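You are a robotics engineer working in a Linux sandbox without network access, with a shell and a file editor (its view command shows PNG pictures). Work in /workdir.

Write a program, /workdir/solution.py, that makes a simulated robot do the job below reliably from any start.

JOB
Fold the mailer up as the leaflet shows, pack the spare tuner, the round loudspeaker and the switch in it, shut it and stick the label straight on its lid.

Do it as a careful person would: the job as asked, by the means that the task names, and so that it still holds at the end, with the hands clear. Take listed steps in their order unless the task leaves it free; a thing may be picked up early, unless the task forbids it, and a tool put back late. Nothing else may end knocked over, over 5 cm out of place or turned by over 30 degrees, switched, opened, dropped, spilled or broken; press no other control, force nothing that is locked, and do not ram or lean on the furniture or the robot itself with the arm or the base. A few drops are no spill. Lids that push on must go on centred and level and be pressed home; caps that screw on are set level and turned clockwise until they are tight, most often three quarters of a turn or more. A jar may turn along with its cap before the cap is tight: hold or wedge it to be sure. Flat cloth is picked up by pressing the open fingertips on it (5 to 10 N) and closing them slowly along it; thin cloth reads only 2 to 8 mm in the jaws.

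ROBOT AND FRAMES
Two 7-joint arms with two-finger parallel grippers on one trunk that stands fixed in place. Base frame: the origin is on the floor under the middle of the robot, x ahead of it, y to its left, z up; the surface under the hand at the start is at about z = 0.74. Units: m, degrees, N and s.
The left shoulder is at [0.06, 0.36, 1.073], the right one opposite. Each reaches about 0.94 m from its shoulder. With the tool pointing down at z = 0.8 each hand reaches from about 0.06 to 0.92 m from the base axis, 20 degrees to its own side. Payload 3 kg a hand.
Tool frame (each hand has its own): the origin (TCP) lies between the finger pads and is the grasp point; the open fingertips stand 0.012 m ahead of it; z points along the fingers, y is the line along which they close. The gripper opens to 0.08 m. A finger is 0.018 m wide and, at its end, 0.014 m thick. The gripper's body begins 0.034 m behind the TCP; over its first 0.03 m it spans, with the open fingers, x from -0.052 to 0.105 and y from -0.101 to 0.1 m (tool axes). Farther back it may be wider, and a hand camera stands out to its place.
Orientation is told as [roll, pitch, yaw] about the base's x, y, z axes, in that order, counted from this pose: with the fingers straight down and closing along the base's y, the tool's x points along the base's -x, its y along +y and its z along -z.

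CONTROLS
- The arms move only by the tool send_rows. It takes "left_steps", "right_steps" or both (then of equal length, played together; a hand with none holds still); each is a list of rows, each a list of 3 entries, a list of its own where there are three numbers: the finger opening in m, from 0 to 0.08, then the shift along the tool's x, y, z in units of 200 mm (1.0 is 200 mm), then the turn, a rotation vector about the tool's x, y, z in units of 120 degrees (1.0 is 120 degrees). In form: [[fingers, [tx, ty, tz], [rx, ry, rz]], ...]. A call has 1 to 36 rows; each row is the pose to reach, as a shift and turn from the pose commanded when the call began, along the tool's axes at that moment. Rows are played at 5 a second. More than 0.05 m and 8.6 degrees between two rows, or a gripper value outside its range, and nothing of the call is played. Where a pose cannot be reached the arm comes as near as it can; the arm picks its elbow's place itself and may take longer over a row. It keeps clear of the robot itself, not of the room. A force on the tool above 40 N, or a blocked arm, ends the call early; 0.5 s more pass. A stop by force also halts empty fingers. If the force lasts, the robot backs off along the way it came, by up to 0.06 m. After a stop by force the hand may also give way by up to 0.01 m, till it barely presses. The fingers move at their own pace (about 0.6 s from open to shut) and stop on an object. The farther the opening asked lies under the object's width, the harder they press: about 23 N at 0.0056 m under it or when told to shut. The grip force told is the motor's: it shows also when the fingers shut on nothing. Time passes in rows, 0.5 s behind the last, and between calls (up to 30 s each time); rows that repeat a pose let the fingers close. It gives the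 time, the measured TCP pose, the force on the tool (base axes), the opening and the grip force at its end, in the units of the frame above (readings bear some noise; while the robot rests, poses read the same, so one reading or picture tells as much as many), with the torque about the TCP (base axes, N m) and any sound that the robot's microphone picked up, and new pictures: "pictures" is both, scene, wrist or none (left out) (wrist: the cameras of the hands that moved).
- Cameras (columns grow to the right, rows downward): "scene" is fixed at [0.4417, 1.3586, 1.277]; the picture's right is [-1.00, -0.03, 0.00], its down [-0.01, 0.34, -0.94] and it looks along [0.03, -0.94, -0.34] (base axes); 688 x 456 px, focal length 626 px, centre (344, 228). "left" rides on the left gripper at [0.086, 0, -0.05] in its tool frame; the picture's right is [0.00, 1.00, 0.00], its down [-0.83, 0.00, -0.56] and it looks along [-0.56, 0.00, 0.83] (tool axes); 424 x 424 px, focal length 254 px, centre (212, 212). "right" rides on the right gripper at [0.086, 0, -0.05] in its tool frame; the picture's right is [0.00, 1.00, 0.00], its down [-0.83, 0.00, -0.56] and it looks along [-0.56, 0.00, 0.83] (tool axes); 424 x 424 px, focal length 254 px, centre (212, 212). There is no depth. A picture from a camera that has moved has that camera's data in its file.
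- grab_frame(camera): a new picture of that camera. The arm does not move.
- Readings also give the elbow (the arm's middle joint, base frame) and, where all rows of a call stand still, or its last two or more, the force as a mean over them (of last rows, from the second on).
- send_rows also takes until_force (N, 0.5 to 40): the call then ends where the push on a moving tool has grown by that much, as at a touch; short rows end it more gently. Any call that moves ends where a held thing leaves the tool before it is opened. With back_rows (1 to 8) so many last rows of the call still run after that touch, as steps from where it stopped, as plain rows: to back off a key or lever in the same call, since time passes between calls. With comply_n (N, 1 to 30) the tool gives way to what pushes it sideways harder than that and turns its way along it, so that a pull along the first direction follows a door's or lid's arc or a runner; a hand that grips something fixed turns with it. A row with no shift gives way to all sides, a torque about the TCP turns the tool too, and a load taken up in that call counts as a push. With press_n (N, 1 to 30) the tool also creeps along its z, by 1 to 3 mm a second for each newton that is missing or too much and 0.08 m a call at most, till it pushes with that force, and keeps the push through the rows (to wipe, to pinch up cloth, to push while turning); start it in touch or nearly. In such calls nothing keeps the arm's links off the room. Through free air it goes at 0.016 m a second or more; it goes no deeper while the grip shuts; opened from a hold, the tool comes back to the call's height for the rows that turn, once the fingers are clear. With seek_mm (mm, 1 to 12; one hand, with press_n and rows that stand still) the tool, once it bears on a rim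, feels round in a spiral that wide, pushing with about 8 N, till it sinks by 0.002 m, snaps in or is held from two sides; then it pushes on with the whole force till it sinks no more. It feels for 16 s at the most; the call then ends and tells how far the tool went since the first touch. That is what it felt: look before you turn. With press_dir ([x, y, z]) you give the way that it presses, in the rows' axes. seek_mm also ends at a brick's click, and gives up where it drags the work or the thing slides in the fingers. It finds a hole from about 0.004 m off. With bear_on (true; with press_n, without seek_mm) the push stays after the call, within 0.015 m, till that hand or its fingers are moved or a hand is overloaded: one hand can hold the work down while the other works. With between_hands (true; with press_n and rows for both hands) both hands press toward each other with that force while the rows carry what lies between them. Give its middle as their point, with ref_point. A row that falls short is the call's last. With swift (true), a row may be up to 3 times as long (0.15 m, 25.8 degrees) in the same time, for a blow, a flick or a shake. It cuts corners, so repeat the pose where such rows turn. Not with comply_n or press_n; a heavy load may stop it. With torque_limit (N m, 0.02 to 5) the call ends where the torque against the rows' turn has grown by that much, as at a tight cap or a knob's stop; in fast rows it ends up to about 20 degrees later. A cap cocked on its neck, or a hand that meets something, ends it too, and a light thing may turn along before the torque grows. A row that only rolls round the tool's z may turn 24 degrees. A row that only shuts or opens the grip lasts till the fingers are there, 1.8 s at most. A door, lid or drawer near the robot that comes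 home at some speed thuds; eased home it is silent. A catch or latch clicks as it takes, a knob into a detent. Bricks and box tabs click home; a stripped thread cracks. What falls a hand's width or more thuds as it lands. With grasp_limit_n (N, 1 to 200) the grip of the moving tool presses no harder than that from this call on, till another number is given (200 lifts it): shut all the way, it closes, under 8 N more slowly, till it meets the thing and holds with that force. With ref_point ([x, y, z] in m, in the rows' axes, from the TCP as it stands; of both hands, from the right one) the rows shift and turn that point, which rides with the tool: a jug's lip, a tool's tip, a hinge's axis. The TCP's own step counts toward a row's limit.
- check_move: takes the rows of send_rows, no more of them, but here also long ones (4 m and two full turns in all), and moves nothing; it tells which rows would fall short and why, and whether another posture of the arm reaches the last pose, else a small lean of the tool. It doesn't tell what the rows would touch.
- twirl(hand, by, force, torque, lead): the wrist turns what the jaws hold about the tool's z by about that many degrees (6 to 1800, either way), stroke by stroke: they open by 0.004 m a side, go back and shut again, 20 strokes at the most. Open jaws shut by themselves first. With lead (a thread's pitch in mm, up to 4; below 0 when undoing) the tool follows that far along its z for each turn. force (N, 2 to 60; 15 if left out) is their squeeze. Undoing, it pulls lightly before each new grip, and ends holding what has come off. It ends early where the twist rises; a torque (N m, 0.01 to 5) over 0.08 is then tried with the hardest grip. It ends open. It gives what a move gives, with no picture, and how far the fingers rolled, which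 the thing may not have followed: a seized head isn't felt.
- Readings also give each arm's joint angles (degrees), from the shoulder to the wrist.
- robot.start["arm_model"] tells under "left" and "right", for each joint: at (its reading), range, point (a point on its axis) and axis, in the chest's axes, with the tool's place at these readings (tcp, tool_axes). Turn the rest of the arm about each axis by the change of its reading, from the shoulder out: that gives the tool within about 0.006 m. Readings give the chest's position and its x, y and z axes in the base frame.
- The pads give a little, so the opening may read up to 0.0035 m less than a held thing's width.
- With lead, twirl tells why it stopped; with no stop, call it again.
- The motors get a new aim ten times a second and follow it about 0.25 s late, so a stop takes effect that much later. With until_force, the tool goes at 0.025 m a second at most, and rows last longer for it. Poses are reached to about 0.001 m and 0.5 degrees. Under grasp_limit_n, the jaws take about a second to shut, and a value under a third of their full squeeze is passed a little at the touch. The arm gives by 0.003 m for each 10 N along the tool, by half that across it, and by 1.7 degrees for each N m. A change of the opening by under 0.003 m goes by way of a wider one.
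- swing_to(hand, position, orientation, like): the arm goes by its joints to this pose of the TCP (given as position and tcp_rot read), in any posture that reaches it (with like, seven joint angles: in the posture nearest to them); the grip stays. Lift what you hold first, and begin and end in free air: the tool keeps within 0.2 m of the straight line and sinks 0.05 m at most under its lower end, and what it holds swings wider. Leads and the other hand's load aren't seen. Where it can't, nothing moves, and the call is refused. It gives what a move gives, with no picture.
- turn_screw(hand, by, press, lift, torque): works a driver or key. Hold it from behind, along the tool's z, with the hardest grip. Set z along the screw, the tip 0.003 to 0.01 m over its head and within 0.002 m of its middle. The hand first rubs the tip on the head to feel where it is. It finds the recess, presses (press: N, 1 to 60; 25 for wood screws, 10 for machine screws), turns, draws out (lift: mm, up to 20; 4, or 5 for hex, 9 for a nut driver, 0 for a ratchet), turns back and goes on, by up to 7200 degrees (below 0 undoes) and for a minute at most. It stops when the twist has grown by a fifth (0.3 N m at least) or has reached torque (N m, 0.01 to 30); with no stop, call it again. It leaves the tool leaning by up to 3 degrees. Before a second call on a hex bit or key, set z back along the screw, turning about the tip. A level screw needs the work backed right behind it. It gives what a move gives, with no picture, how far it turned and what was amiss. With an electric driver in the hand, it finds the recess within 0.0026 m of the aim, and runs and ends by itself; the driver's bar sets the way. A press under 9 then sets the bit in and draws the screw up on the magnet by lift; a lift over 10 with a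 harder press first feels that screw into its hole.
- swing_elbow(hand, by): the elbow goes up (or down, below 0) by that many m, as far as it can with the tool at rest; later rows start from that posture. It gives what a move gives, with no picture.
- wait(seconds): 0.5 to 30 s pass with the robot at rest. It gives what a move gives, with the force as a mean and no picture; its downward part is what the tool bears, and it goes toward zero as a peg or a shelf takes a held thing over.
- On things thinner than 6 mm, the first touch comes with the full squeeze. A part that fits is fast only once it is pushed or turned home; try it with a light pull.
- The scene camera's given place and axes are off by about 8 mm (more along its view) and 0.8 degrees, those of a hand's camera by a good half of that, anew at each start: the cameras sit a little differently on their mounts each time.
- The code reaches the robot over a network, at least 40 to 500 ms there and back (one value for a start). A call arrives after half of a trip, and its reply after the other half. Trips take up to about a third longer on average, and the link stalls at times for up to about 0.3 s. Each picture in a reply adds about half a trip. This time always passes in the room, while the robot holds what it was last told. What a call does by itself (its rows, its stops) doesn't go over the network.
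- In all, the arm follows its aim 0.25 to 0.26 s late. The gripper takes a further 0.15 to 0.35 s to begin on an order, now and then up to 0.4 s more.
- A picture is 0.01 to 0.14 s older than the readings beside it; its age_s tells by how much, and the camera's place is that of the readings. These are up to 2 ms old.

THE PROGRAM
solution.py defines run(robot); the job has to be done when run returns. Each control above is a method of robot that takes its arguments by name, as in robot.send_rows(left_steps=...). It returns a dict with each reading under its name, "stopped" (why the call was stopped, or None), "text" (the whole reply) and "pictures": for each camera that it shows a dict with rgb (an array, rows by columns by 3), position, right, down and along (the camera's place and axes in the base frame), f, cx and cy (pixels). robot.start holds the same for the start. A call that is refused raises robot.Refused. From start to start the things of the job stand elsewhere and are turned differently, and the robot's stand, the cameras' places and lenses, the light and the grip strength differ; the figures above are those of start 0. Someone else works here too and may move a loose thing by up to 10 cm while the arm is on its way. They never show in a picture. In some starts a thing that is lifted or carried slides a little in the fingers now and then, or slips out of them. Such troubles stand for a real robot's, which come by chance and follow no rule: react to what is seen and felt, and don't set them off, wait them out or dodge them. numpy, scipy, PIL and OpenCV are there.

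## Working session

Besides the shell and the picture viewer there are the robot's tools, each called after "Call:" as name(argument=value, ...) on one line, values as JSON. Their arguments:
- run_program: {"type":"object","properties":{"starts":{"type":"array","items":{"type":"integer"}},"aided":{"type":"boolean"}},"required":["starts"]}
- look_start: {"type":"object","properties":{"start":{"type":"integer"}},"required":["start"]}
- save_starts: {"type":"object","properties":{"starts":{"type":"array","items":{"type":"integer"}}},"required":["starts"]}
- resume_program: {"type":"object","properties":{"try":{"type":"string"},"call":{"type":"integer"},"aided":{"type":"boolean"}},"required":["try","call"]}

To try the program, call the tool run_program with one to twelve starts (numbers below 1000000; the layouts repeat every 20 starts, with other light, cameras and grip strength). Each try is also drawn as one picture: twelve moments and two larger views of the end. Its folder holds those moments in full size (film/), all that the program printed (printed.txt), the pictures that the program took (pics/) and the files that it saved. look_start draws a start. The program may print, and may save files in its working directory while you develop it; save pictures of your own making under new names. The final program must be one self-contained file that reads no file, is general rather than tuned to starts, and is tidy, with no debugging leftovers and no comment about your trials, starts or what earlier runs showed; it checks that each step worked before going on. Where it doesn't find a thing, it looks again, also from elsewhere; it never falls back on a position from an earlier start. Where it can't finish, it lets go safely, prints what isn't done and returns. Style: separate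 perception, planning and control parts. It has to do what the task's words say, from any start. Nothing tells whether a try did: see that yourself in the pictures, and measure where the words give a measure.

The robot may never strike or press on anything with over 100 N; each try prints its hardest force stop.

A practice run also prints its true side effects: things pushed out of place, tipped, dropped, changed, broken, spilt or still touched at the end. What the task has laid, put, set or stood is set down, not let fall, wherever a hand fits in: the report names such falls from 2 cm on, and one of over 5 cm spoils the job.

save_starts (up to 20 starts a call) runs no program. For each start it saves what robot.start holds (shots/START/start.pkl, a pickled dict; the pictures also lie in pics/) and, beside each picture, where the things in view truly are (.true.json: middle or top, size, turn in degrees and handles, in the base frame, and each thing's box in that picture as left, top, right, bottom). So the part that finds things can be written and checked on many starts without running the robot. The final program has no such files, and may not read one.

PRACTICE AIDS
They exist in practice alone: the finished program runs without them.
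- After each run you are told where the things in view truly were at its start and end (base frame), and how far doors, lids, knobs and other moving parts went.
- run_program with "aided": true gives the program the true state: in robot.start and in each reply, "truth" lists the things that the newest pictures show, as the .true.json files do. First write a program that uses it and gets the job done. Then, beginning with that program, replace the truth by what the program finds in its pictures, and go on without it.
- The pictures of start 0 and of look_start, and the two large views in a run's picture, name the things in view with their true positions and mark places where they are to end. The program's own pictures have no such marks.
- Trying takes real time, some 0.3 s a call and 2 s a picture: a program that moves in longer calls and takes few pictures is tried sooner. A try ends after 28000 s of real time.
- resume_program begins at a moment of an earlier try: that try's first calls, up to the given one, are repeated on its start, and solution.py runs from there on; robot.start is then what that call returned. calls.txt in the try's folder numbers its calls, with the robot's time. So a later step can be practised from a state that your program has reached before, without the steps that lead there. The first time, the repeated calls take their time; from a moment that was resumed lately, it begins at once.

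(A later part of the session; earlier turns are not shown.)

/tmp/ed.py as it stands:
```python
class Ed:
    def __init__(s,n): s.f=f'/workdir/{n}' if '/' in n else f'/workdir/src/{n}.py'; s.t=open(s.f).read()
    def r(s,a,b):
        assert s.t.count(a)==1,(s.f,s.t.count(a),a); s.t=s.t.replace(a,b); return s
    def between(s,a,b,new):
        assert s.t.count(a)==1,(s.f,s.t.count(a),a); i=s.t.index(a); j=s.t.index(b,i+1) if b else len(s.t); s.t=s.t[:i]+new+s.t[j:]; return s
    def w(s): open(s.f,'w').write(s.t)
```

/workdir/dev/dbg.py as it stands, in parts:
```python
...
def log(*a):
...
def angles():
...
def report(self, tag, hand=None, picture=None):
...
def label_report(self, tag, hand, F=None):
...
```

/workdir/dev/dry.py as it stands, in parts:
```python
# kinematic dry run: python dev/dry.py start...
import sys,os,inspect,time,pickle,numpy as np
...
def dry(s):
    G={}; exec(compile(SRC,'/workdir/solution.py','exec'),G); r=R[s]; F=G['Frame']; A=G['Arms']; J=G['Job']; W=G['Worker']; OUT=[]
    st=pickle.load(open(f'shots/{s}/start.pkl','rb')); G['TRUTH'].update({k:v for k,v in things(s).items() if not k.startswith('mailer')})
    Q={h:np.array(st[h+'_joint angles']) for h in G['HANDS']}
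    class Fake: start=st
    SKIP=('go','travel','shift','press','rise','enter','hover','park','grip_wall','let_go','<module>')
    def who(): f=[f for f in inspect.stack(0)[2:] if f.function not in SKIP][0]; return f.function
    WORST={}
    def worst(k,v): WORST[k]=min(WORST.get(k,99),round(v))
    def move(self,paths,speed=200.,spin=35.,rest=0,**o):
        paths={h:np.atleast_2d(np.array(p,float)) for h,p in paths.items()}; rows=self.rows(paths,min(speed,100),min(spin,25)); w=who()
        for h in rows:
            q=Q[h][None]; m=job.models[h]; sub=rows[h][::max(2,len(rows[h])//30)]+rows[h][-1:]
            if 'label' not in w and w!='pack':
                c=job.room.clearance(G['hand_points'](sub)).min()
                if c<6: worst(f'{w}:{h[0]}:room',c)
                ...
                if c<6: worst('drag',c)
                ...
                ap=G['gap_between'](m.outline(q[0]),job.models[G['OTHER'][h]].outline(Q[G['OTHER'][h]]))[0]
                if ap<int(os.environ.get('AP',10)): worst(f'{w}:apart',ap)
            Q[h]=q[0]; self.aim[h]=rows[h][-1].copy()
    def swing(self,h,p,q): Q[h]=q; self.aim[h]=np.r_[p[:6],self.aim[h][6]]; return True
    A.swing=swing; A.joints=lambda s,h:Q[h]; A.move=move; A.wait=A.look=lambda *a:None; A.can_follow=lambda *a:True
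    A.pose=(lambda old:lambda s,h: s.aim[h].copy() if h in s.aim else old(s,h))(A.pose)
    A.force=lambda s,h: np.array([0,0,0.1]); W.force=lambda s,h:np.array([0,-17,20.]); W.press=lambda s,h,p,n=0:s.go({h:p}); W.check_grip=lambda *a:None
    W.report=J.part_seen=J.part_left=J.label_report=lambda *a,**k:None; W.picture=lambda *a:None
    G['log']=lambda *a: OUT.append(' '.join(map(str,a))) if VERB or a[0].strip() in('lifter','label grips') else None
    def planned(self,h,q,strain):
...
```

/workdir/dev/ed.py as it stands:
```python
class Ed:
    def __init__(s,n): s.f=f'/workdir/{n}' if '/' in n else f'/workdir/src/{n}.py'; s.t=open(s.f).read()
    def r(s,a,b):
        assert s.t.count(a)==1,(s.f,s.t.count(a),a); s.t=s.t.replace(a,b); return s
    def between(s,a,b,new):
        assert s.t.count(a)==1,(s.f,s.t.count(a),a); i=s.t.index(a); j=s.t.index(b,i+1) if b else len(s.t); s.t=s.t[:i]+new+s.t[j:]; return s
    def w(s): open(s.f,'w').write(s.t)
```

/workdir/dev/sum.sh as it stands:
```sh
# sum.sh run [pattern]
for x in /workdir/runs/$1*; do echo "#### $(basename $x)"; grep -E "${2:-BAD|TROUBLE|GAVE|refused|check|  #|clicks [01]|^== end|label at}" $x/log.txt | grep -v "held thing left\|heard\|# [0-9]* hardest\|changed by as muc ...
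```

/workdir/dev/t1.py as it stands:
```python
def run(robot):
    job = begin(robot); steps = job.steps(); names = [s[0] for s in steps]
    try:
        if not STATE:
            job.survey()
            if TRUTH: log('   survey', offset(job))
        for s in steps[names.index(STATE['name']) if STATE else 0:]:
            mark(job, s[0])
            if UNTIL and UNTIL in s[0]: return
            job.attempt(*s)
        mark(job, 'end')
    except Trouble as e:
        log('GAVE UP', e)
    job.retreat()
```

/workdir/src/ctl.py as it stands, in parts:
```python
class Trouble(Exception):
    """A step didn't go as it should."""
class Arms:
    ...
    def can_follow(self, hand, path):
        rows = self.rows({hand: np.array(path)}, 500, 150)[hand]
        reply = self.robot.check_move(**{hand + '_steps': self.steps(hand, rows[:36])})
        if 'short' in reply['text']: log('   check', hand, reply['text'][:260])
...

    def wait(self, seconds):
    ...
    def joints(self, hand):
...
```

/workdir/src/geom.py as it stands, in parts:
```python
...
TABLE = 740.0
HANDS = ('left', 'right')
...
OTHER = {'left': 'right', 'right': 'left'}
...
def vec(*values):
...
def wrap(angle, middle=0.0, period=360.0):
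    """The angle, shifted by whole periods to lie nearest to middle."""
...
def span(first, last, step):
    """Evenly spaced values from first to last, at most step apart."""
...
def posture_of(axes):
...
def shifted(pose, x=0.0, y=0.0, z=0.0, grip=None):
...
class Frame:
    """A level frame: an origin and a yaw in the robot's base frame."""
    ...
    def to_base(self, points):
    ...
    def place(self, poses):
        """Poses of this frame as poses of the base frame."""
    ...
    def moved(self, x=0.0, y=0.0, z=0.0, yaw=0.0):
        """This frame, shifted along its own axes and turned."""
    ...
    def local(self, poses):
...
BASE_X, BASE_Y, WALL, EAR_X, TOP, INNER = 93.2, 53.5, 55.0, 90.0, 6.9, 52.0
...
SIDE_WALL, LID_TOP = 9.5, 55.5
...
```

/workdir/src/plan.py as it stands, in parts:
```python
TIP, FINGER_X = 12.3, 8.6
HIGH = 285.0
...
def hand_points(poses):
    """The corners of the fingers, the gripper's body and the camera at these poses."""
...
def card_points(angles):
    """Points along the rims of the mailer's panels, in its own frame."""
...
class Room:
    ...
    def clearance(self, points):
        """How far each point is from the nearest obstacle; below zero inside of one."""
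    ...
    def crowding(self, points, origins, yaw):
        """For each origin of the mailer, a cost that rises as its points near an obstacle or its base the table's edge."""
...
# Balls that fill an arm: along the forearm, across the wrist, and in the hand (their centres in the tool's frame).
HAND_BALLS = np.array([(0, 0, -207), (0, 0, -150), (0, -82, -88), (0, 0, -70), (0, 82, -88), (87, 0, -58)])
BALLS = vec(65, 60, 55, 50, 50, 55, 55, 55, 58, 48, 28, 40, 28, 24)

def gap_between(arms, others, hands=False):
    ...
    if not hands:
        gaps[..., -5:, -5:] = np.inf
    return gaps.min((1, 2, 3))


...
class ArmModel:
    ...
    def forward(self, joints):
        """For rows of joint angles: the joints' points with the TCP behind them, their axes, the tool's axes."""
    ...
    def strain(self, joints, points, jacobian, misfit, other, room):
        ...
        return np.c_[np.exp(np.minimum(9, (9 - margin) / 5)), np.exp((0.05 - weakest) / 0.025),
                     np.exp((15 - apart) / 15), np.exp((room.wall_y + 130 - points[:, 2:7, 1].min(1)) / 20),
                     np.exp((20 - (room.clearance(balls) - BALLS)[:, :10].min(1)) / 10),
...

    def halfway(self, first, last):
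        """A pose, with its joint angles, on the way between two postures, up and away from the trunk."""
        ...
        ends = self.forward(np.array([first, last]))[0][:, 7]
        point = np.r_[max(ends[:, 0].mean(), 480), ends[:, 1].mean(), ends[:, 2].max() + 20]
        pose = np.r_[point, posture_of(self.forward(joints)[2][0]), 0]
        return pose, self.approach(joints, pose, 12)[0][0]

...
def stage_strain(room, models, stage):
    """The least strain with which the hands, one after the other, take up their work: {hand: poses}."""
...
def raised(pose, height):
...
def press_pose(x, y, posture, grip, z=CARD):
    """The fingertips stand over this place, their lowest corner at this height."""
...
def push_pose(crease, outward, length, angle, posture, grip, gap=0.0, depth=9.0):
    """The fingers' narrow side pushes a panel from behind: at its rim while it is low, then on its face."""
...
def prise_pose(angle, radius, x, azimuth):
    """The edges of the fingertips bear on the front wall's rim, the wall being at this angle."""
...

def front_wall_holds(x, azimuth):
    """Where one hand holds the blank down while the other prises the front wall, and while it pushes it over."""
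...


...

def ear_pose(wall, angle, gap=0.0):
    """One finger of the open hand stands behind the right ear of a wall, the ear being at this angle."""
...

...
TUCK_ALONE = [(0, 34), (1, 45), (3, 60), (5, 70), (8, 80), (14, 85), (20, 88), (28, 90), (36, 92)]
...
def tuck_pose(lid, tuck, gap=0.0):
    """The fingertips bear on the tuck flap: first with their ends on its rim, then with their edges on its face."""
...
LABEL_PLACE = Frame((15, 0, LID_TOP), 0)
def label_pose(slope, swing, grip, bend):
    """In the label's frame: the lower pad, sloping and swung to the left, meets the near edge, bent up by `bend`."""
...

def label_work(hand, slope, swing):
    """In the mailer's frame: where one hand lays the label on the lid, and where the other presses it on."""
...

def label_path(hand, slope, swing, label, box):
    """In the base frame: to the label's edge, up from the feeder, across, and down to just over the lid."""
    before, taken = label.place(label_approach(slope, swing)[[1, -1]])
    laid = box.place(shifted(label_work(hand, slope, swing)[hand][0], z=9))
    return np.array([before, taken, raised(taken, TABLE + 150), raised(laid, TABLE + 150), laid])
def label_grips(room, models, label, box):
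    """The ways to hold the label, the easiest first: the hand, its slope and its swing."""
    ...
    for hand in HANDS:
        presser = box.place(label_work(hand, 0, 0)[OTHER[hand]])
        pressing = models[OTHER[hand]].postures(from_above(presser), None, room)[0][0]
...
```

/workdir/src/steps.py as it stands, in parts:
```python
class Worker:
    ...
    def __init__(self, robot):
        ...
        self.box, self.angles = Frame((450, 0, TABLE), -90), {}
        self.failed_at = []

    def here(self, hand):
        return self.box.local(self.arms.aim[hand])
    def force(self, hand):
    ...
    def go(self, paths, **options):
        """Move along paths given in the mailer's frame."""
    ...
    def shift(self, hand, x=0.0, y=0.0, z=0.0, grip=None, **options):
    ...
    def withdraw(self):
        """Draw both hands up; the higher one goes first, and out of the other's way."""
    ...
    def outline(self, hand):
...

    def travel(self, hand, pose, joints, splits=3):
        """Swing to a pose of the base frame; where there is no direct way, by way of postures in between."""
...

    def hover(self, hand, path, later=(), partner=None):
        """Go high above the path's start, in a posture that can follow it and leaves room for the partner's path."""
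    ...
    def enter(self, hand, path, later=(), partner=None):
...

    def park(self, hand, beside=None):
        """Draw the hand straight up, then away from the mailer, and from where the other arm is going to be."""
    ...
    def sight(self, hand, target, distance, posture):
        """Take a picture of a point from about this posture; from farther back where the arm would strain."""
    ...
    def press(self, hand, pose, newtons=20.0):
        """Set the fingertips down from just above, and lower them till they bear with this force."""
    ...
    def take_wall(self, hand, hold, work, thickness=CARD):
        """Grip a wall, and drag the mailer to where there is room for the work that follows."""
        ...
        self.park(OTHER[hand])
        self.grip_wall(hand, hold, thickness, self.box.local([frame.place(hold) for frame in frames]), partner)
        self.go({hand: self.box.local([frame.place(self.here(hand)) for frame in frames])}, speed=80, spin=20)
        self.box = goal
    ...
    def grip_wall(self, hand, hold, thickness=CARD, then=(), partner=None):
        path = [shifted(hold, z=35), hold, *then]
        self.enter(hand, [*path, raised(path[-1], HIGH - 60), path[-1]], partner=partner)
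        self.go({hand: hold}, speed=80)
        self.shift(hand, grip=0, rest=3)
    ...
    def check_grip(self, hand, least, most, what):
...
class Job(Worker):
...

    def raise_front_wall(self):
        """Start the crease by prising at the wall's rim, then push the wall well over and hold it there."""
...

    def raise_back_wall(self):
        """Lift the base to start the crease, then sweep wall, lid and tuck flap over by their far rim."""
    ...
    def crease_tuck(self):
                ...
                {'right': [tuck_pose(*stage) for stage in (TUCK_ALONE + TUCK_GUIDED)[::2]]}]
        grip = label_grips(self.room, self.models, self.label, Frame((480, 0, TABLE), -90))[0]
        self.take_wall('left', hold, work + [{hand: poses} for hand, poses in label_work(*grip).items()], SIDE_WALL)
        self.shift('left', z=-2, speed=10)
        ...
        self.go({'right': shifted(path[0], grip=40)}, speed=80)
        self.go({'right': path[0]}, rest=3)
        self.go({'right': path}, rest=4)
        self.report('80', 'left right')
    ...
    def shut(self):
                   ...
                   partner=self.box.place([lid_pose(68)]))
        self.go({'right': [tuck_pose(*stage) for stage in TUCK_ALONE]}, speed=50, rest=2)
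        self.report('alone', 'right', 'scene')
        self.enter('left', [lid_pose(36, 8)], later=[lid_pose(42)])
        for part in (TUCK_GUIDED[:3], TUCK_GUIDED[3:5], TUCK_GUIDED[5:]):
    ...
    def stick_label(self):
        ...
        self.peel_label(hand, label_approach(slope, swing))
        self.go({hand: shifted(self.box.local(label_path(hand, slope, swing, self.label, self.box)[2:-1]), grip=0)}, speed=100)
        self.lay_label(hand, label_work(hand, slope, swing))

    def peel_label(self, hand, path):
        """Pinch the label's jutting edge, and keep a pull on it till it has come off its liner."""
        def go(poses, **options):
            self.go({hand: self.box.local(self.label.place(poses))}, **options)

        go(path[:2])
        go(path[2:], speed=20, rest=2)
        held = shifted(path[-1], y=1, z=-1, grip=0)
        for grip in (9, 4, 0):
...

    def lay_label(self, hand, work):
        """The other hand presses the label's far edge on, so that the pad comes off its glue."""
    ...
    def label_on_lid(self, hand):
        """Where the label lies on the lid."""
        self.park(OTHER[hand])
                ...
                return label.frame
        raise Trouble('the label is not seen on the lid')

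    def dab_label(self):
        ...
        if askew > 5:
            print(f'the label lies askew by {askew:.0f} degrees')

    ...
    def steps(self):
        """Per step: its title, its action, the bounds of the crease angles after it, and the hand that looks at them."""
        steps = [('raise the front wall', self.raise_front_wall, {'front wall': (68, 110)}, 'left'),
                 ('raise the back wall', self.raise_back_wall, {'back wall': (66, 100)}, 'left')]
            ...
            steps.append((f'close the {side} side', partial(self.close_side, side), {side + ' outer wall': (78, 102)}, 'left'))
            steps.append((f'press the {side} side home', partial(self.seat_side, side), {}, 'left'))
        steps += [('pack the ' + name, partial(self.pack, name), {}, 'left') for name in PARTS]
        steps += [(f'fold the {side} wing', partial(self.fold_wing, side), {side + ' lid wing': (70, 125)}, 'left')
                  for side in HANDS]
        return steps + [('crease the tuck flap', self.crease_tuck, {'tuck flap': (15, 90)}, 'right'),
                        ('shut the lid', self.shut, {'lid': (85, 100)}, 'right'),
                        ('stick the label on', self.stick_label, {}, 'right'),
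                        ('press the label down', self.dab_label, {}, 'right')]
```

```bash
cd /workdir && cat > /tmp/e1.py <<'E'
exec(open('/workdir/dev/ed.py').read())
Ed('ctl').r('''        rows = self.rows({hand: np.array(path)}, 500, 150)[hand]
''','''        for speed in (125, 250, 500):
            rows = self.rows({hand: np.array(path)}, speed, 0.3 * speed)[hand]
            if len(rows) <= 36:
                break
''').w()
P=Ed('plan')
P.r('(0, 82, -88), (87, 0, -58)])','(0, 82, -88), (87, 0, -58), (0, 0, -15)])').r('28, 40, 28, 24)','28, 40, 28, 24, 40)').r('gaps[..., -5:, -5:]','gaps[..., -6:, -6:]')
P.r('np.exp((15 - apart) / 15), np.exp((room.wall_y + 130 - points[:, 2:7, 1].min(1)) / 20),','''np.exp((15 - apart) / 15) + np.exp(np.minimum(9, -apart / 5)),
                     np.exp((room.wall_y + 130 - points[:, 2:7, 1].min(1)) / 12),''')
P.r('''        point = np.r_[max(ends[:, 0].mean(), 480), ends[:, 1].mean(), ends[:, 2].max() + 20]
        pose = np.r_[point, posture_of(self.forward(joints)[2][0]), 0]
''','''        tool = self.forward(joints)[2][0]
        point = np.r_[max(ends[:, 0].mean(), 480), ends[:, 1].mean(), ends[:, 2].max() + 20 + 70 * np.hypot(*tool[:2, 2])]
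        pose = np.r_[point, posture_of(tool), 0]
''')
P.between('def front_wall_holds','def ear_pose','''def wall_sweep(x, azimuth):
    return np.array([push_pose((x, -BASE_Y), vec(0, -1), 54.5, angle, (azimuth, 0, 0), 0, -2) for angle in span(14, 140, 8)])


def prise_ways():
    """Ways to prise the front wall: where one hand holds the blank down, and the other's path."""
    ways = ((28, -90, 14, (90, 17, 0)), (55, -90, 27, (90, 17, 0)), (40, 90, -10, (90, 19, 0)),
            (40, -90, -6, (-90, -30, 0)), (40, 90, -3, (-90, -30, 0)))
    return [(press_pose(way * aside, 27, posture, 80),
             [shifted(prise_pose(0, 60, way * x, azimuth), z=6), shifted(prise_pose(45, 50, way * x, azimuth), y=5)])
            for x, azimuth, aside, posture in ways for way in (1, -1)]


def sweep_ways():
    """Ways to push the front wall over: where one hand holds the blank down, and the other's path."""
    return [(press_pose(way * aside, 130, (90, 8, 0), 80), [shifted(sweep[0], y=-10), *sweep[::4]])
            for x, azimuth, aside in ((28, -90, 14), (55, -90, 27), (40, 90, -10)) for way in (1, -1)
            for sweep in [wall_sweep(way * x, azimuth)]]


def share_out(room, models, box, ways):
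    """What it costs to hold with either hand in each of these ways: {(hand, number of the way): cost}."""
    costs = {}
    for k, (hold, path) in enumerate(ways):
        cost = room.crowding(hand_points([hold, *path]), box.origin[None], box.yaw)[0] + 0.4 * (k // 2)
        for hand in HANDS:
            costs[hand, k] = cost + stage_strain(room, models, {hand: box.place([hold]), OTHER[hand]: box.place(path)})
    log('   lifter', sorted((round(float(c), 1), *k) for k, c in costs.items())[:4])
    return costs


''')
P.between('def label_work','def label_path','''def label_work(hand, swing):
    """In the mailer's frame: where one hand lays the label on the lid, and where the other presses it on."""
    slope = np.interp(abs(swing), (0, 30, 50), (36, 37, 42))
    return {hand: [LABEL_PLACE.place(shifted(label_pose(slope, swing, 16, 20), y=-2, z=9, grip=0))],
            OTHER[hand]: [LABEL_PLACE.place(press_pose(0, 14, (90 - swing / 2, 28, 0), 14, 1))]}


''')
P.r("laid = box.place(shifted(label_work(hand, slope, swing)[hand][0], z=9))","laid = box.place(label_work(hand, swing)[hand][0])").r("label_work(hand, 0, 0)","label_work(hand, 0)")
P.w()

S=Ed('steps')
S.r("        self.failed_at = []\n\n    def here","        self.failed_at, self.tried = [], []\n\n    def here")
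S.between('    def travel(','    def hover(','''    def sweeps_clear(self, hand, joints):
        """Whether the arm keeps clear of the room and the mailer while its joints go straight to these angles."""
        balls = self.models[hand].outline(np.linspace(self.arms.joints(hand), joints, 20))
        card = np.linalg.norm(balls[:, :, None] - self.box.to_base(card_points(self.angles)), axis=3).min(2)
        gaps = (np.minimum(self.room.clearance(balls), card) - BALLS).min(1)
        return gaps.min() > min(35, gaps[0] - 10, gaps[-1] - 10)

    def travel(self, hand, pose, joints, splits=3):
        """Swing to a pose of the base frame; where there is no clear direct way, by way of postures in between."""
        if (splits < 2 or self.sweeps_clear(hand, joints)) and self.arms.swing(hand, pose, joints):
            return
        if not splits:
            raise Trouble(f'the {hand} arm finds no way')
        log('   split', hand, splits)
        self.travel(hand, *self.models[hand].halfway(self.arms.joints(hand), joints), splits - 1)
        self.travel(hand, pose, joints, splits - 1)

''')
S.r('''    def park(self, hand, beside=None):''','''    def pair_up(self, ways):
        """In the easiest of these ways, one hand holds the blank down; tell the other hand and the start of its path."""
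        costs = share_out(self.room, self.models, self.box, ways)
        for _ in range(5):
            self.tried.append(min(costs, key=lambda way: costs[way] + 3 * self.tried.count(way) * (1 + costs[way] / 5)))
            holder, (hold, path) = self.tried[-1][0], ways[self.tried[-1][1]]
            try:
                self.park(OTHER[holder])
                self.enter(holder, [shifted(hold, z=6)], partner=self.box.place(path))
                self.enter(OTHER[holder], path)
            except Trouble:
                self.withdraw()
                continue
            self.press(holder, hold, 24)
            return OTHER[holder], path[0]
        raise Trouble('the hands are in each other\\'s way')

    def park(self, hand, beside=None):''')
S.r('''        self.grip_wall(hand, hold, thickness, self.box.local([frame.place(hold) for frame in frames]), partner)
''','''        later = [*[frame.place(hold) for frame in frames], *goal.place(work[0].get(hand, [hold]))]
        self.grip_wall(hand, hold, thickness, self.box.local(later), partner)
''')
S.r('''        path = [shifted(hold, z=35), hold, *then]
        self.enter(hand, [*path, raised(path[-1], HIGH - 60), path[-1]], partner=partner)
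''','''        path = [shifted(hold, z=35), hold, *then]
        self.enter(hand, path, [raised(path[-1], HIGH - 60), path[-1]], partner)
''')
S.between('    def raise_front_wall','    def raise_back_wall','''    def feel_rim(self, hand, newtons, steps):
        """Step towards the lid till the fingers push with this force; tell whether they do."""
        for _ in range(steps):
            self.report('edge', hand)
            missing = newtons + self.force(hand)[1]
            if missing < 1.5:
                return True
            self.shift(hand, y=min(0.45 * missing, 3.5), speed=5, rest=2)
        return False

    def prise_front_wall(self):
        """Bring the fingertips, just over the table, against the wall's rim, and lift it by friction."""
        def poses(stages, y=0.0, z=0.0):
            return {hand: [shifted(prise_pose(*stage, start[0], start[3]), y=y, z=z) for stage in stages]}

        hand, start = self.pair_up(prise_ways())
        self.go(poses([(0, 60)], z=1.4), speed=7, rest=2)
        self.shift(hand, y=7, speed=5, rest=2)
        if not self.feel_rim(hand, 17.5, 10):
            raise Trouble('the fingers find no hold on the front wall')
        rim = self.box.local(self.arms.pose(hand))[1] + FINGER_X
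        radius, lag = rim + 54.5 - self.here(hand)[1] - FINGER_X, rim + 54.5 + BASE_Y
        self.go(poses([(angle, radius + angle / 15) for angle in span(3, 48, 3)], lag), speed=40)
        self.report('prised', hand)
        self.go(poses([(38, 53), (28, 57), (17, 62)], lag), speed=40)
        self.report('released', hand)
        self.go({hand: shifted(self.here(hand), y=-4, z=40), OTHER[hand]: shifted(self.here(OTHER[hand]), z=50)}, speed=60)
        self.angles['front wall'] = 16

    def raise_front_wall(self):
        """Push the wall well over, and hold it there till its crease has set."""
        hand, start = self.pair_up(sweep_ways())
        sweep = wall_sweep(start[0], start[3])
        self.go({hand: sweep[0]}, speed=20, rest=2)
        if self.angles['front wall'] < 30:
            self.feel_rim(hand, 5, 5)
        sweep = shifted(sweep, y=self.here(hand)[1] - sweep[0, 1])
        self.go({hand: sweep}, speed=60, rest=2)
        self.report('over', hand)
        self.arms.wait(30)
        self.go({hand: sweep[:6:-1]}, speed=60)
        self.go({hand: shifted(self.here(hand), y=-3, z=70), OTHER[hand]: shifted(self.here(OTHER[hand]), z=110)})
        self.angles['front wall'] = 82

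''')
S.r('''        self.go({'right': path[0]}, rest=3)
''','''        self.shift('right', grip=0, rest=3, speed=40)
        self.check_grip('right', 1, 6, 'the tuck flap')
        self.go({'right': path[0]}, rest=3)
''')
S.r("""        grip = label_grips(self.room, self.models, self.label, Frame((480, 0, TABLE), -90))[0]
        self.take_wall('left', hold, work + [{hand: poses} for hand, poses in label_work(*grip).items()], SIDE_WALL)""",
"""        layer, _, swing = label_grips(self.room, self.models, self.label, Frame((480, 0, TABLE), -90))[0]
        self.take_wall('left', hold, [*work, label_work(layer, swing)], SIDE_WALL)""")
S.r('''        self.go({'right': [tuck_pose(*stage) for stage in TUCK_ALONE]}, speed=50, rest=2)
        self.report('alone', 'right', 'scene')
''','''        lags = np.linspace(16 if self.failed_at else 0, 0, len(TUCK_ALONE))
        self.shift('right', y=lags[0])
        self.go({'right': [shifted(tuck_pose(*stage), y=lag) for stage, lag in zip(TUCK_ALONE, lags)]}, speed=50, rest=3)
        self.report('alone', 'right', 'scene')
        if self.force('right')[2] < 1:
            raise Trouble('the fingers missed the tuck flap')
''')
S.between('''        self.go({hand: shifted(self.box.local(label_path(''','''    def peel_label''','''        self.go({hand: shifted(self.box.local(label_path(hand, slope, swing, self.label, self.box)[2:-1]), grip=0)}, speed=100)
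        for lag in (0, -6, 6):
            work = label_work(hand, swing)
            self.lay_label(hand, work[hand][0], shifted(work[OTHER[hand]][0], y=lag))
            if self.label_on_lid(OTHER[hand]):
                return
            self.park(OTHER[hand])
            self.hover(hand, work[hand], partner=self.box.place(work[OTHER[hand]]))
        raise Trouble('the label does not stay on the lid')

''')
S.between('''    def lay_label(''','''        self.label_report('off\'''','''    def lay_label(self, hand, pose, hold):
        """The other hand presses the label's far part on, so that the pad comes off its glue."""
        presser = OTHER[hand]
        self.go({hand: shifted(pose, z=50)}, speed=100)
        self.go({hand: pose}, speed=15, rest=2)
        self.label_report('laid', hand, self.box.moved(*LABEL_PLACE.origin))
        self.enter(presser, [shifted(hold, y=30, z=25), shifted(hold, z=6)])
        self.go({presser: shifted(hold, z=6)}, speed=40)
        self.press(presser, hold, 9)
        self.go({hand: shifted(pose, z=2, grip=6)}, speed=20, rest=3)
        self.go({hand: [shifted(pose, y=-back, z=2 + 0.7 * back, grip=6) for back in (1, 2, 4, 8, 16, 25)]}, speed=6, rest=2)
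''')
S.r('''        """Where the label lies on the lid."""''','''        """Where the label lies on the lid, if it does."""''').r('''        raise Trouble('the label is not seen on the lid')

''','''        return None

''').r('''        label = self.label_on_lid(hand)
''','''        label = self.label_on_lid(hand) or self.box.moved(*LABEL_PLACE.origin)
''').r('''        askew = abs(wrap(self.label_on_lid(hand).yaw - self.box.yaw))
        if askew > 5:
            print(f'the label lies askew by {askew:.0f} degrees')
''','''        label = self.label_on_lid(hand)
        if not label or abs(wrap(label.yaw - self.box.yaw)) > 6:
            raise Trouble('the label is not seen straight on the lid')
''')
S.between('''        self.failed_at = []
        for _ in range(3):''','''            try:
                action()''','''        self.failed_at, self.tried, look = [], [], goal is not None
        goal = goal or {}
        for _ in range(4):
            trouble = None
''').r("            if goal or trouble:","            if look or trouble:").r("'three attempts failed'","'four attempts failed'")
S.r("""        steps = [('raise the front wall',""","""        steps = [('start the front crease', self.prise_front_wall, {'front wall': (10, 110)}, 'left'),
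                 ('raise the front wall',""")
S.r("partial(self.seat_side, side), {}, 'left')","partial(self.seat_side, side), None, 'left')").r("partial(self.pack, name), {}, 'left')","partial(self.pack, name), None, 'left')")
S.r("{'tuck flap': (15, 90)}","{}").r("{'lid': (85, 100)}","{'lid': (72, 105)}").r("self.stick_label, {}, 'right')","self.stick_label, None, 'right')").r("self.dab_label, {}, 'right')","self.dab_label, None, 'right')")
S.w()
D=Ed('dev/dry.py')
D.r("W.force=lambda s,h:np.array([0,-17,20.])","W.force=lambda s,h:np.array([0,-17,20.]); G['lies_at']=lambda *a:True; J.label_on_lid=lambda s,h:(s.park(G['OTHER'][h]),s.sight(h,s.box.origin+(0,0,55),300,(180,-10,0)),s.box.moved(*G['LABEL_PLACE'].origin))[2]")
D.r("A.force=lambda s,h: np.array([0,0,0.1])","A.force=lambda s,h: np.array([0,0,3.1])")
D.r("in('lifter','label grips')","in('lifter','label grips','split','TROUBLE')")
D.r("if ap<int(os.environ.get('AP',10)): worst(f'{w}:apart',ap)","if ap<int(os.environ.get('AP',10)): worst(f'{w}:apart',ap)\n                wl=pts[0,2:7,1].min()-job.room.wall_y\n                if wl<115: WORST[f'{w}:wall']=min(WORST.get(f'{w}:wall',999),round(wl))")
D.r("'grip_wall','let_go'","'grip_wall','let_go','pair_up'")
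D.w()
E
python /tmp/e1.py && python dev/build.py dev/t1.py && nproc && (for s in 2 4 12 0; do python dev/dry.py $s > /tmp/dry$s.txt 2>&1 & done; wait; cat /tmp/dry2.txt /tmp/dry4.txt | cut -c1-170)
```

```text
2
start 2
  start the front crease [314, -48, 275]  
   lifter [(8.0, 'right', 7), (8.3, 'right', 5), (8.5, 'right', 3), (8.7, 'right', 9)]
  raise the front wall [314, -48, 275]  
   lifter [(9.6, 'right', 5), (10.5, 'right', 3), (12.5, 'right', 1), (12.7, 'left', 1)]
  raise the back wall [345, 15, -120]  
   split left 3 
   split left 3
  fold the right ears [480, 15, -100]  
   strain fold_ears right 3.8 [0.2 0.7 0.2 0.2 0.1 0.  2.1 0.  0.3 0. ]
  pack the loudspeaker [495, -15, -90] {'pick_up:l:room': -14}
  pack the tuner [495, -15, -90] {'pick_up:l:room': -17}
  pack the switch [495, -15, -90] {'pick_up:l:room': -16}
  fold the left wing [555, 75, -90]  
   split left 3
  fold the right wing [525, 135, -100]  
   split left 3
  crease the tuck flap [495, 60, -90]  
   label grips [(10.0, 'left', 54, -0.1), (10.1, 'left', 54, 0.1), (11.1, 'left', 44, -0.1)] 
   split left 3 
   split right 3
  shut the lid [495, 60, -90]  
   strain shut right 3.2 [0.6 0.1 0.  0.  0.  0.  1.7 0.  0.1 0. ] 
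   split left 3
  stick the label on [495, 60, -90]  
   label grips [(10.3, 'left', 54, -0.1), (10.3, 'left', 54, 0.1), (11.3, 'left', 44, -0.1)] 
   strain reach left 6.3 [0.  0.  0.  0.  0.  0.9 4.6 0.  0.6 0. ]
  144 s
start 4
  start the front crease [339, 46, 263]  
   lifter [(5.0, 'left', 7), (6.2, 'left', 9), (7.2, 'left', 6), (7.3, 'left', 4)] 
   strain prise_front_wall left 3.2 [0.  0.  0.  0.  0.  0.  0.1 0.  0.1 0. ]
  raise the front wall [339, 46, 263]  
   lifter [(8.4, 'left', 4), (8.7, 'right', 1), (10.4, 'right', 5), (12.4, 'left', 2)]
  raise the back wall [390, 45, -130]  
   strain take_wall left 3.5 [1.9 0.1 0.  0.  0.  0.  0.1 0.2 0.  0. ]
  fold the left ears [465, 15, -80]  
   split left 3
  close the right side [525, 0, -70]  
   split left 3
  pack the loudspeaker [510, 15, -90] {'pick_up:l:room': -14}
  pack the tuner [510, 15, -90] {'pick_up:l:room': -17}
  pack the switch [510, 15, -90] {'pick_up:l:room': -16} 
   strain reach left 3.9 [2.8 0.1 0.  0.  0.  0.  0.4 0.5 0.  0. ]
  fold the left wing [525, 60, -70]  
   split left 3
  fold the right wing [510, 165, -90]  
   strain take_wall left 9.8 [1.9 1.7 0.  0.  0.  0.  1.  0.2 0.3 0.1] 
   split left 3 
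   strain fold_wing right 5.3 [0.  0.  0.1 0.8 0.  0.1 4.1 0.  0.2 0. ]
  crease the tuck flap [495, 60, -90]  
   label grips [(4.3, 'left', 34, 0.1), (4.3, 'left', 34, -0.1), (4.6, 'left', 44, 0.1)] 
   split left 3 
   split right 3
  shut the lid [495, 60, -90]  
   strain shut right 3.2 [0.6 0.1 0.  0.  0.  0.  1.7 0.  0.1 0. ] 
   split left 3
  stick the label on [495, 60, -90]  
   label grips [(4.6, 'left', 34, -0.1), (4.6, 'left', 34, 0.1), (4.9, 'left', 44, 0.1)]
  149 s
```

Call:
run_program(starts=[2,4,6,7], aided=true)

```text
start 2: the program ran to its end; ended at 1494 s after 708 calls; force stops 2, the hardest at 40 N; side effects: none; picture: runs/073_start2/film.png
truly, at the start (base frame, m): mailer middle [0.314, -0.048, 0.741], turned -85.0 degrees; spare tuner middle [0.418, 0.311, 0.753], turned -145.0 degrees; mailer inside top [0.318, -0.048, 0.743], turned -85.0 degrees; round loudspeaker middle [0.481, 0.36, 0.757], turned 125.0 degrees; switch middle [0.546, 0.406, 0.755], turned 125.0 degrees; label middle [0.317, -0.341, 0.815], turned -92.0 degrees; order board middle [0.481, 0.36, 0.743], turned 125.0 degrees; mailer leaflet middle [0.733, -0.134, 0.873], turned -92.0 degrees; mailer right lid wing middle [0.484, -0.135, 0.741], turned to 0.0 degrees (shut 90.0, open 0.0); mailer tuck flap middle [0.549, -0.027, 0.741], turned to -0.0 degrees (shut 90.0, open 0.0); mailer lid middle [0.473, -0.034, 0.741], turned to -0.0 degrees (shut 90.0, open 0.0); mailer right back ear middle [0.403, -0.154, 0.741], turned to 0.0 degrees (shut 90.0, open 0.0); mailer back wall middle [0.395, -0.041, 0.741], turned to -0.0 degrees (shut 90.0, open 0.0); mailer left inner wall middle [0.297, 0.133, 0.741], turned to 0.0 degrees (shut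 90.0, open 0.0); mailer left lid wing middle [0.465, 0.068, 0.741], turned to 0.0 degrees (shut 90.0, open 0.0); mailer right outer wall middle [0.325, -0.169, 0.741], turned to -0.0 degrees (shut 90.0, open 0.0)
truly, at the end (base frame, m): mailer middle [0.498, 0.057, 0.741], turned -89.0 degrees; spare tuner middle [0.5, 0.101, 0.75], turned -92.0 degrees; mailer inside top [0.502, 0.057, 0.743], turned -89.0 degrees; round loudspeaker middle [0.505, 0.052, 0.754], turned 159.0 degrees; switch middle [0.483, 0.007, 0.752], turned -179.0 degrees; label middle [0.317, -0.341, 0.815], turned -92.0 degrees; mailer right wall top middle [0.5, -0.033, 0.797], turned to 83.0 degrees (shut 90.0, open 0.0); mailer lid middle [0.498, 0.057, 0.794], turned to 91.2 degrees (shut 90.0, open 0.0); mailer right lid wing middle [0.5, -0.022, 0.774], turned to 97.3 degrees (shut 90.0, open 0.0); mailer right inner wall middle [0.499, -0.029, 0.77], turned to 96.2 degrees (shut 90.0, open 0.0); mailer right outer wall middle [0.5, -0.036, 0.769], turned to 89.5 degrees (shut 90.0, open 0.0); mailer back wall middle [0.55, 0.059, 0.769], turned to 91.3 degrees (shut 90.0, open 0.0); order board middle [0.481, 0.36, 0.743], turned 125.0 degrees; mailer front wall middle [0.444, 0.056, 0.769], turned to 89.0 degrees (shut 90.0, open 0.0); mailer tuck flap middle [0.447, 0.056, 0.768], turned to 88.3 degrees (shut 90.0, open 0.0); mailer left wall top middle [0.496, 0.148, 0.796], turned to 91.8 degrees (shut 90.0, open 0.0)
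truly, parts that move: mailer right lid wing turns from 90 (shut) to 0 (open) degrees: 0 at the start, 0 to 164.5 on the way, 97.3 at the end; mailer tuck flap turns from 90 (shut) to 0 (open) degrees: -0 at the start, -0.3 to 113.5 on the way, 88.3 at the end; mailer lid turns from 90 (shut) to 0 (open) degrees: -0 at the start, -1.3 to 91.2 on the way, 91.2 at the end; mailer right back ear turns from 90 (shut) to 0 (open) degrees: 0 at the start, -1.2 to 161 on the way, 89.5 at the end; mailer back wall turns from 90 (shut) to 0 (open) degrees: -0 at the start, -0 to 91.4 on the way, 91.3 at the end; mailer left inner wall turns from 90 (shut) to 0 (open) degrees: 0 at the start, 0 to 99.3 on the way, 87.5 at the end; mailer left lid wing turns from 90 (shut) to 0 (open) degrees: 0 at the start, 0 to 163.3 on the way, 96.8 at the end; mailer right outer wall turns from 90 (shut) to 0 (open) degrees: -0 at the start, -0 to 90.6 on the way, 89.5 at the end
stick the label on: no hand reaches it
stick the label on: no hand reaches it
stick the label on: no hand reaches it
stick the label on: no hand reaches it

start 4: the program ran to its end; ended at 1569 s after 611 calls; force stops 1, the hardest at 40 N; side effects: none; picture: runs/073_start4/film.png
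truly, at the start (base frame, m): mailer middle [0.338, 0.045, 0.741], turned -97.0 degrees; spare tuner middle [0.459, 0.368, 0.753], turned -51.0 degrees; mailer inside top [0.342, 0.045, 0.743], turned -97.0 degrees; round loudspeaker middle [0.406, 0.428, 0.757], turned -141.0 degrees; switch middle [0.355, 0.49, 0.755], turned -141.0 degrees; label middle [0.335, -0.245, 0.815], turned -109.0 degrees; mailer tuck flap middle [0.573, 0.017, 0.741], turned to -0.0 degrees (shut 90.0, open 0.0); mailer lid middle [0.498, 0.026, 0.741], turned to -0.0 degrees (shut 90.0, open 0.0); mailer right lid wing middle [0.486, -0.075, 0.741], turned to 0.0 degrees (shut 90.0, open 0.0); mailer left lid wing middle [0.511, 0.127, 0.741], turned to 0.0 degrees (shut 90.0, open 0.0); mailer leaflet middle [0.736, 0.159, 0.873], turned -77.0 degrees; mailer back wall middle [0.419, 0.036, 0.741], turned to -0.0 degrees (shut 90.0, open 0.0); mailer right back ear middle [0.404, -0.077, 0.741], turned to 0.0 degrees (shut 90.0, open 0.0); mailer left back ear middle [0.431, 0.148, 0.741], turned to 0.0 degrees (shut 90.0, open 0.0); order board middle [0.406, 0.428, 0.743], turned -141.0 degrees; mailer right outer wall middle [0.324, -0.075, 0.741], turned to -0.0 degrees (shut 90.0, open 0.0)
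truly, at the end (base frame, m): label middle [0.499, 0.045, 0.796], turned -88.0 degrees; mailer lid middle [0.501, 0.059, 0.794], turned to 92.2 degrees (shut 90.0, open 0.0); mailer right wall top middle [0.502, -0.032, 0.797], turned to 82.8 degrees (shut 90.0, open 0.0); mailer left wall top middle [0.497, 0.149, 0.796], turned to 91.0 degrees (shut 90.0, open 0.0); mailer back wall middle [0.553, 0.06, 0.769], turned to 90.3 degrees (shut 90.0, open 0.0); mailer right inner wall middle [0.502, -0.028, 0.77], turned to 96.4 degrees (shut 90.0, open 0.0); mailer front wall middle [0.446, 0.057, 0.769], turned to 89.4 degrees (shut 90.0, open 0.0); mailer tuck flap middle [0.449, 0.057, 0.768], turned to 87.2 degrees (shut 90.0, open 0.0); mailer right outer wall middle [0.502, -0.035, 0.769], turned to 89.5 degrees (shut 90.0, open 0.0); mailer left inner wall middle [0.497, 0.145, 0.769], turned to 88.3 degrees (shut 90.0, open 0.0); mailer left outer wall middle [0.497, 0.152, 0.769], turned to 89.5 degrees (shut 90.0, open 0.0); label feeder middle [0.378, -0.26, 0.777], turned -109.0 degrees; mailer leaflet middle [0.736, 0.159, 0.873], turned -77.0 degrees
truly, parts that move: mailer tuck flap turns from 90 (shut) to 0 (open) degrees: -0 at the start, -0.6 to 109.9 on the way, 87.2 at the end; mailer lid turns from 90 (shut) to 0 (open) degrees: -0 at the start, -1.2 to 92.3 on the way, 92.2 at the end; mailer right lid wing turns from 90 (shut) to 0 (open) degrees: 0 at the start, 0 to 158.8 on the way, 92.7 at the end; mailer left lid wing turns from 90 (shut) to 0 (open) degrees: 0 at the start, 0 to 160.7 on the way, 93.8 at the end; mailer back wall turns from 90 (shut) to 0 (open) degrees: -0 at the start, -0.1 to 90.8 on the way, 90.3 at the end; mailer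 right back ear turns from 90 (shut) to 0 (open) degrees: 0 at the start, -1.2 to 159.5 on the way, 89.5 at the end; mailer left back ear turns from 90 (shut) to 0 (open) degrees: 0 at the start, -3.5 to 160.9 on the way, 89.5 at the end; mailer right outer wall turns from 90 (shut) to 0 (open) degrees: -0 at the start, -0 to 90.7 on the way, 89.5 at the end

start 6: the program ran to its end; ended at 1634 s after 679 calls; force stops 1, the hardest at 40 N; side effects: none; picture: runs/073_start6/film.png
truly, at the start (base frame, m): mailer middle [0.381, -0.037, 0.741], turned -117.0 degrees; spare tuner middle [0.29, 0.207, 0.753], turned -135.0 degrees; mailer inside top [0.384, -0.039, 0.743], turned -117.0 degrees; round loudspeaker middle [0.344, 0.266, 0.757], turned 135.0 degrees; switch middle [0.4, 0.323, 0.755], turned 135.0 degrees; label middle [0.424, -0.388, 0.815], turned -81.0 degrees; mailer left inner wall middle [0.464, 0.125, 0.741], turned to 0.0 degrees (shut 90.0, open 0.0); mailer leaflet middle [0.733, -0.047, 0.873], turned -79.0 degrees; mailer tuck flap middle [0.591, -0.144, 0.741], turned to -0.0 degrees (shut 90.0, open 0.0); order board middle [0.344, 0.266, 0.743], turned 135.0 degrees; mailer left wall top middle [0.45, 0.098, 0.741], turned to 0.0 degrees (shut 90.0, open 0.0); mailer right lid wing middle [0.478, -0.201, 0.741], turned to 0.0 degrees (shut 90.0, open 0.0); mailer lid middle [0.523, -0.11, 0.741], turned to -0.0 degrees (shut 90.0, open 0.0); mailer left outer wall middle [0.436, 0.071, 0.741], turned to -0.0 degrees (shut 90.0, open 0.0); label feeder middle [0.474, -0.38, 0.777], turned -81.0 degrees; mailer left front ear middle [0.361, 0.1, 0.741], turned to -0.0 degrees (shut 90.0, open 0.0)
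truly, at the end (base frame, m): mailer middle [0.484, 0.028, 0.741], turned -90.0 degrees; label middle [0.48, 0.016, 0.796], turned -90.0 degrees; mailer lid middle [0.487, 0.028, 0.794], turned to 93.4 degrees (shut 90.0, open 0.0); mailer right wall top middle [0.485, -0.062, 0.797], turned to 83.5 degrees (shut 90.0, open 0.0); mailer left wall top middle [0.484, 0.118, 0.797], turned to 89.6 degrees (shut 90.0, open 0.0); mailer back wall middle [0.538, 0.028, 0.769], turned to 89.2 degrees (shut 90.0, open 0.0); mailer right lid wing middle [0.488, -0.052, 0.774], turned to 95.7 degrees (shut 90.0, open 0.0); mailer tuck flap middle [0.435, 0.028, 0.768], turned to 85.9 degrees (shut 90.0, open 0.0); mailer front wall middle [0.431, 0.028, 0.769], turned to 89.5 degrees (shut 90.0, open 0.0); mailer right inner wall middle [0.485, -0.058, 0.77], turned to 95.7 degrees (shut 90.0, open 0.0); mailer right outer wall middle [0.485, -0.066, 0.769], turned to 89.5 degrees (shut 90.0, open 0.0); mailer left inner wall middle [0.484, 0.114, 0.77], turned to 89.7 degrees (shut 90.0, open 0.0); mailer left outer wall middle [0.484, 0.122, 0.769], turned to 89.5 degrees (shut 90.0, open 0.0); mailer left front ear middle [0.453, 0.118, 0.768], turned to 89.5 degrees (shut 90.0, open 0.0); label feeder middle [0.468, -0.379, 0.777], turned -82.0 degrees; mailer leaflet middle [0.735, -0.047, 0.873], turned -79.0 degrees
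truly, parts that move: mailer left inner wall turns from 90 (shut) to 0 (open) degrees: 0 at the start, 0 to 108.8 on the way, 89.7 at the end; mailer tuck flap turns from 90 (shut) to 0 (open) degrees: -0 at the start, -0.9 to 106.3 on the way, 85.9 at the end; mailer left wall top turns from 90 (shut) to 0 (open) degrees: 0 at the start, -0.2 to 98.6 on the way, 89.6 at the end; mailer right lid wing turns from 90 (shut) to 0 (open) degrees: 0 at the start, 0 to 162 on the way, 95.7 at the end; mailer lid turns from 90 (shut) to 0 (open) degrees: -0 at the start, -0.7 to 93.4 on the way, 93.4 at the end; mailer left outer wall turns from 90 (shut) to 0 (open) degrees: -0 at the start, -0 to 90.5 on the way, 89.5 at the end; mailer left front ear turns from 90 (shut) to 0 (open) degrees: -0 at the start, -6.9 to 160.6 on the way, 89.5 at the end; mailer left back ear turns from 90 (shut) to 0 (open) degrees: 0 at the start, -4.2 to 159 on the way, 89.5 at the end
start the front crease: not as it should be: front wall

start 7: the program ran to its end; ended at 1601 s after 663 calls; force stops 0; side effects: none; picture: runs/073_start7/film.png
truly, at the start (base frame, m): mailer middle [0.538, -0.096, 0.741], turned 34.0 degrees; spare tuner middle [0.58, 0.326, 0.753], turned 166.0 degrees; mailer inside top [0.536, -0.093, 0.743], turned 34.0 degrees; round loudspeaker middle [0.659, 0.311, 0.757], turned 76.0 degrees; switch middle [0.737, 0.292, 0.755], turned 76.0 degrees; label middle [0.454, -0.414, 0.815], turned -114.0 degrees; order board middle [0.659, 0.311, 0.743], turned 76.0 degrees; mailer left outer wall middle [0.437, -0.163, 0.741], turned to -0.0 degrees (shut 90.0, open 0.0); mailer left front ear middle [0.488, -0.225, 0.741],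 turned to -0.0 degrees (shut 90.0, open 0.0); mailer front wall middle [0.583, -0.163, 0.741], turned to 0.0 degrees (shut 90.0, open 0.0); mailer left wall top middle [0.411, -0.18, 0.741], turned to 0.0 degrees (shut 90.0, open 0.0); mailer left back ear middle [0.4, -0.092, 0.741], turned to 0.0 degrees (shut 90.0, open 0.0); mailer back wall middle [0.493, -0.028, 0.741], turned to -0.0 degrees (shut 90.0, open 0.0); mailer left inner wall middle [0.386, -0.197, 0.741], turned to 0.0 degrees (shut 90.0, open 0.0); mailer right lid wing middle [0.534, 0.095, 0.741], turned to 0.0 degrees (shut 90.0, open 0.0); mailer tuck flap middle [0.408, 0.101, 0.741], turned to -0.0 degrees (shut 90.0, open 0.0)
truly, at the end (base frame, m): label middle [0.513, 0.032, 0.796], turned -88.0 degrees; mailer lid middle [0.518, 0.045, 0.794], turned to 92.1 degrees (shut 90.0, open 0.0); mailer right wall top middle [0.519, -0.046, 0.797], turned to 84.0 degrees (shut 90.0, open 0.0); mailer left wall top middle [0.514, 0.135, 0.797], turned to 90.4 degrees (shut 90.0, open 0.0); mailer right lid wing middle [0.52, -0.035, 0.774], turned to 97.3 degrees (shut 90.0, open 0.0); mailer back wall middle [0.57, 0.046, 0.769], turned to 90.4 degrees (shut 90.0, open 0.0); mailer front wall middle [0.462, 0.043, 0.769], turned to 88.9 degrees (shut 90.0, open 0.0); mailer right inner wall middle [0.519, -0.042, 0.77], turned to 95.2 degrees (shut 90.0, open 0.0); mailer tuck flap middle [0.466, 0.043, 0.768], turned to 87.3 degrees (shut 90.0, open 0.0); mailer right outer wall middle [0.519, -0.049, 0.769], turned to 89.5 degrees (shut 90.0, open 0.0); mailer right front ear middle [0.488, -0.046, 0.768], turned to 89.5 degrees (shut 90.0, open 0.0); mailer left inner wall middle [0.514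, 0.131, 0.769], turned to 88.9 degrees (shut 90.0, open 0.0); mailer left outer wall middle [0.514, 0.138, 0.769], turned to 89.5 degrees (shut 90.0, open 0.0); label feeder middle [0.495, -0.431, 0.777], turned -114.0 degrees; mailer leaflet middle [0.831, -0.056, 0.873], turned -97.0 degrees; order board middle [0.659, 0.311, 0.743], turned 76.0 degrees
truly, parts that move: mailer left outer wall turns from 90 (shut) to 0 (open) degrees: -0 at the start, -0 to 90.5 on the way, 89.5 at the end; mailer left front ear turns from 90 (shut) to 0 (open) degrees: -0 at the start, -8.4 to 160.5 on the way, 89.5 at the end; mailer front wall turns from 90 (shut) to 0 (open) degrees: 0 at the start, 0 to 140.4 on the way, 88.9 at the end; mailer left wall top turns from 90 (shut) to 0 (open) degrees: 0 at the start, -0.2 to 98.2 on the way, 90.4 at the end; mailer left back ear turns from 90 (shut) to 0 (open) degrees: 0 at the start, -3.4 to 160.1 on the way, 89.5 at the end; mailer back wall turns from 90 (shut) to 0 (open) degrees: -0 at the start, -0.1 to 91.4 on the way, 90.4 at the end; mailer left inner wall turns from 90 (shut) to 0 (open) degrees: 0 at the start, 0 to 101.5 on the way, 88.9 at the end; mailer right lid wing turns from 90 (shut) to 0 (open) degrees: 0 at the start, 0 to 164 on the way, 97.3 at the end
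start the front crease: the fingers find no hold on the front wall
```

```bash
cd /workdir; sh dev/sum.sh 073
```

```text
#### 073_start2
 # 41 stopped in row 3 (right hand): 40N
 # 45 stopped in row 15 (right hand): 40N
 refused left it found no way there; nothing moved
 refused left it found no way there; nothing moved
 refused left it found no way there; nothing moved
 refused left it found no way there; nothing moved
 refused left it found no way there; nothing moved
 refused left it found no way there; nothing moved
 refused left it found no way there; nothing moved
 refused left it found no way there; nothing moved
 refused left it found no way there; nothing moved
 refused left it found no way there; nothing moved
 refused left it found no way there; nothing moved
 refused left it found no way there; nothing moved
#### 073_start4
 # 40 stopped in row 3 (left hand): 40N
 label at [-0.2 -2.2 0. ] 0.5
 label at [ 0.1 -2.6 0. ] 0.3
 label at [ 0.8 -1.4 0. ] 0.4
== end call 611 clock 1567.7
#### 073_start6
 # 38 stopped in row 4 (right hand): 40N
 check left left hand would fall short: row 21, 22, 23, 24, 25, 26, 27, 28, 29, 30, 31, 32, 33 (row 21: joint 7 at its end (1 is at the shoulder); short by 0.003 m and 12
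 label at [-2.5 -6.3 0. ] -0.7
 label at [-2.5 -6.3 0. ] -0.7
 label at [-1.6 -3.6 0. ] -1.0
== end call 679 clock 1633.4
#### 073_start7
TROUBLE the fingers find no hold on the front wall [ 5.1 50.5 34.3 111.7 -67.1 18.5 32.5] [ -1.9 34.3 18.7 127.3 -29.1 22.3 -82.8]
 label at [-1.4 -5.2 0. ] 0.3
 label at [-1.4 -5.2 0. ] 0.2
 label at [-0.5 -3.4 0. ] 0.3
== end call 663 clock 1600.3
```

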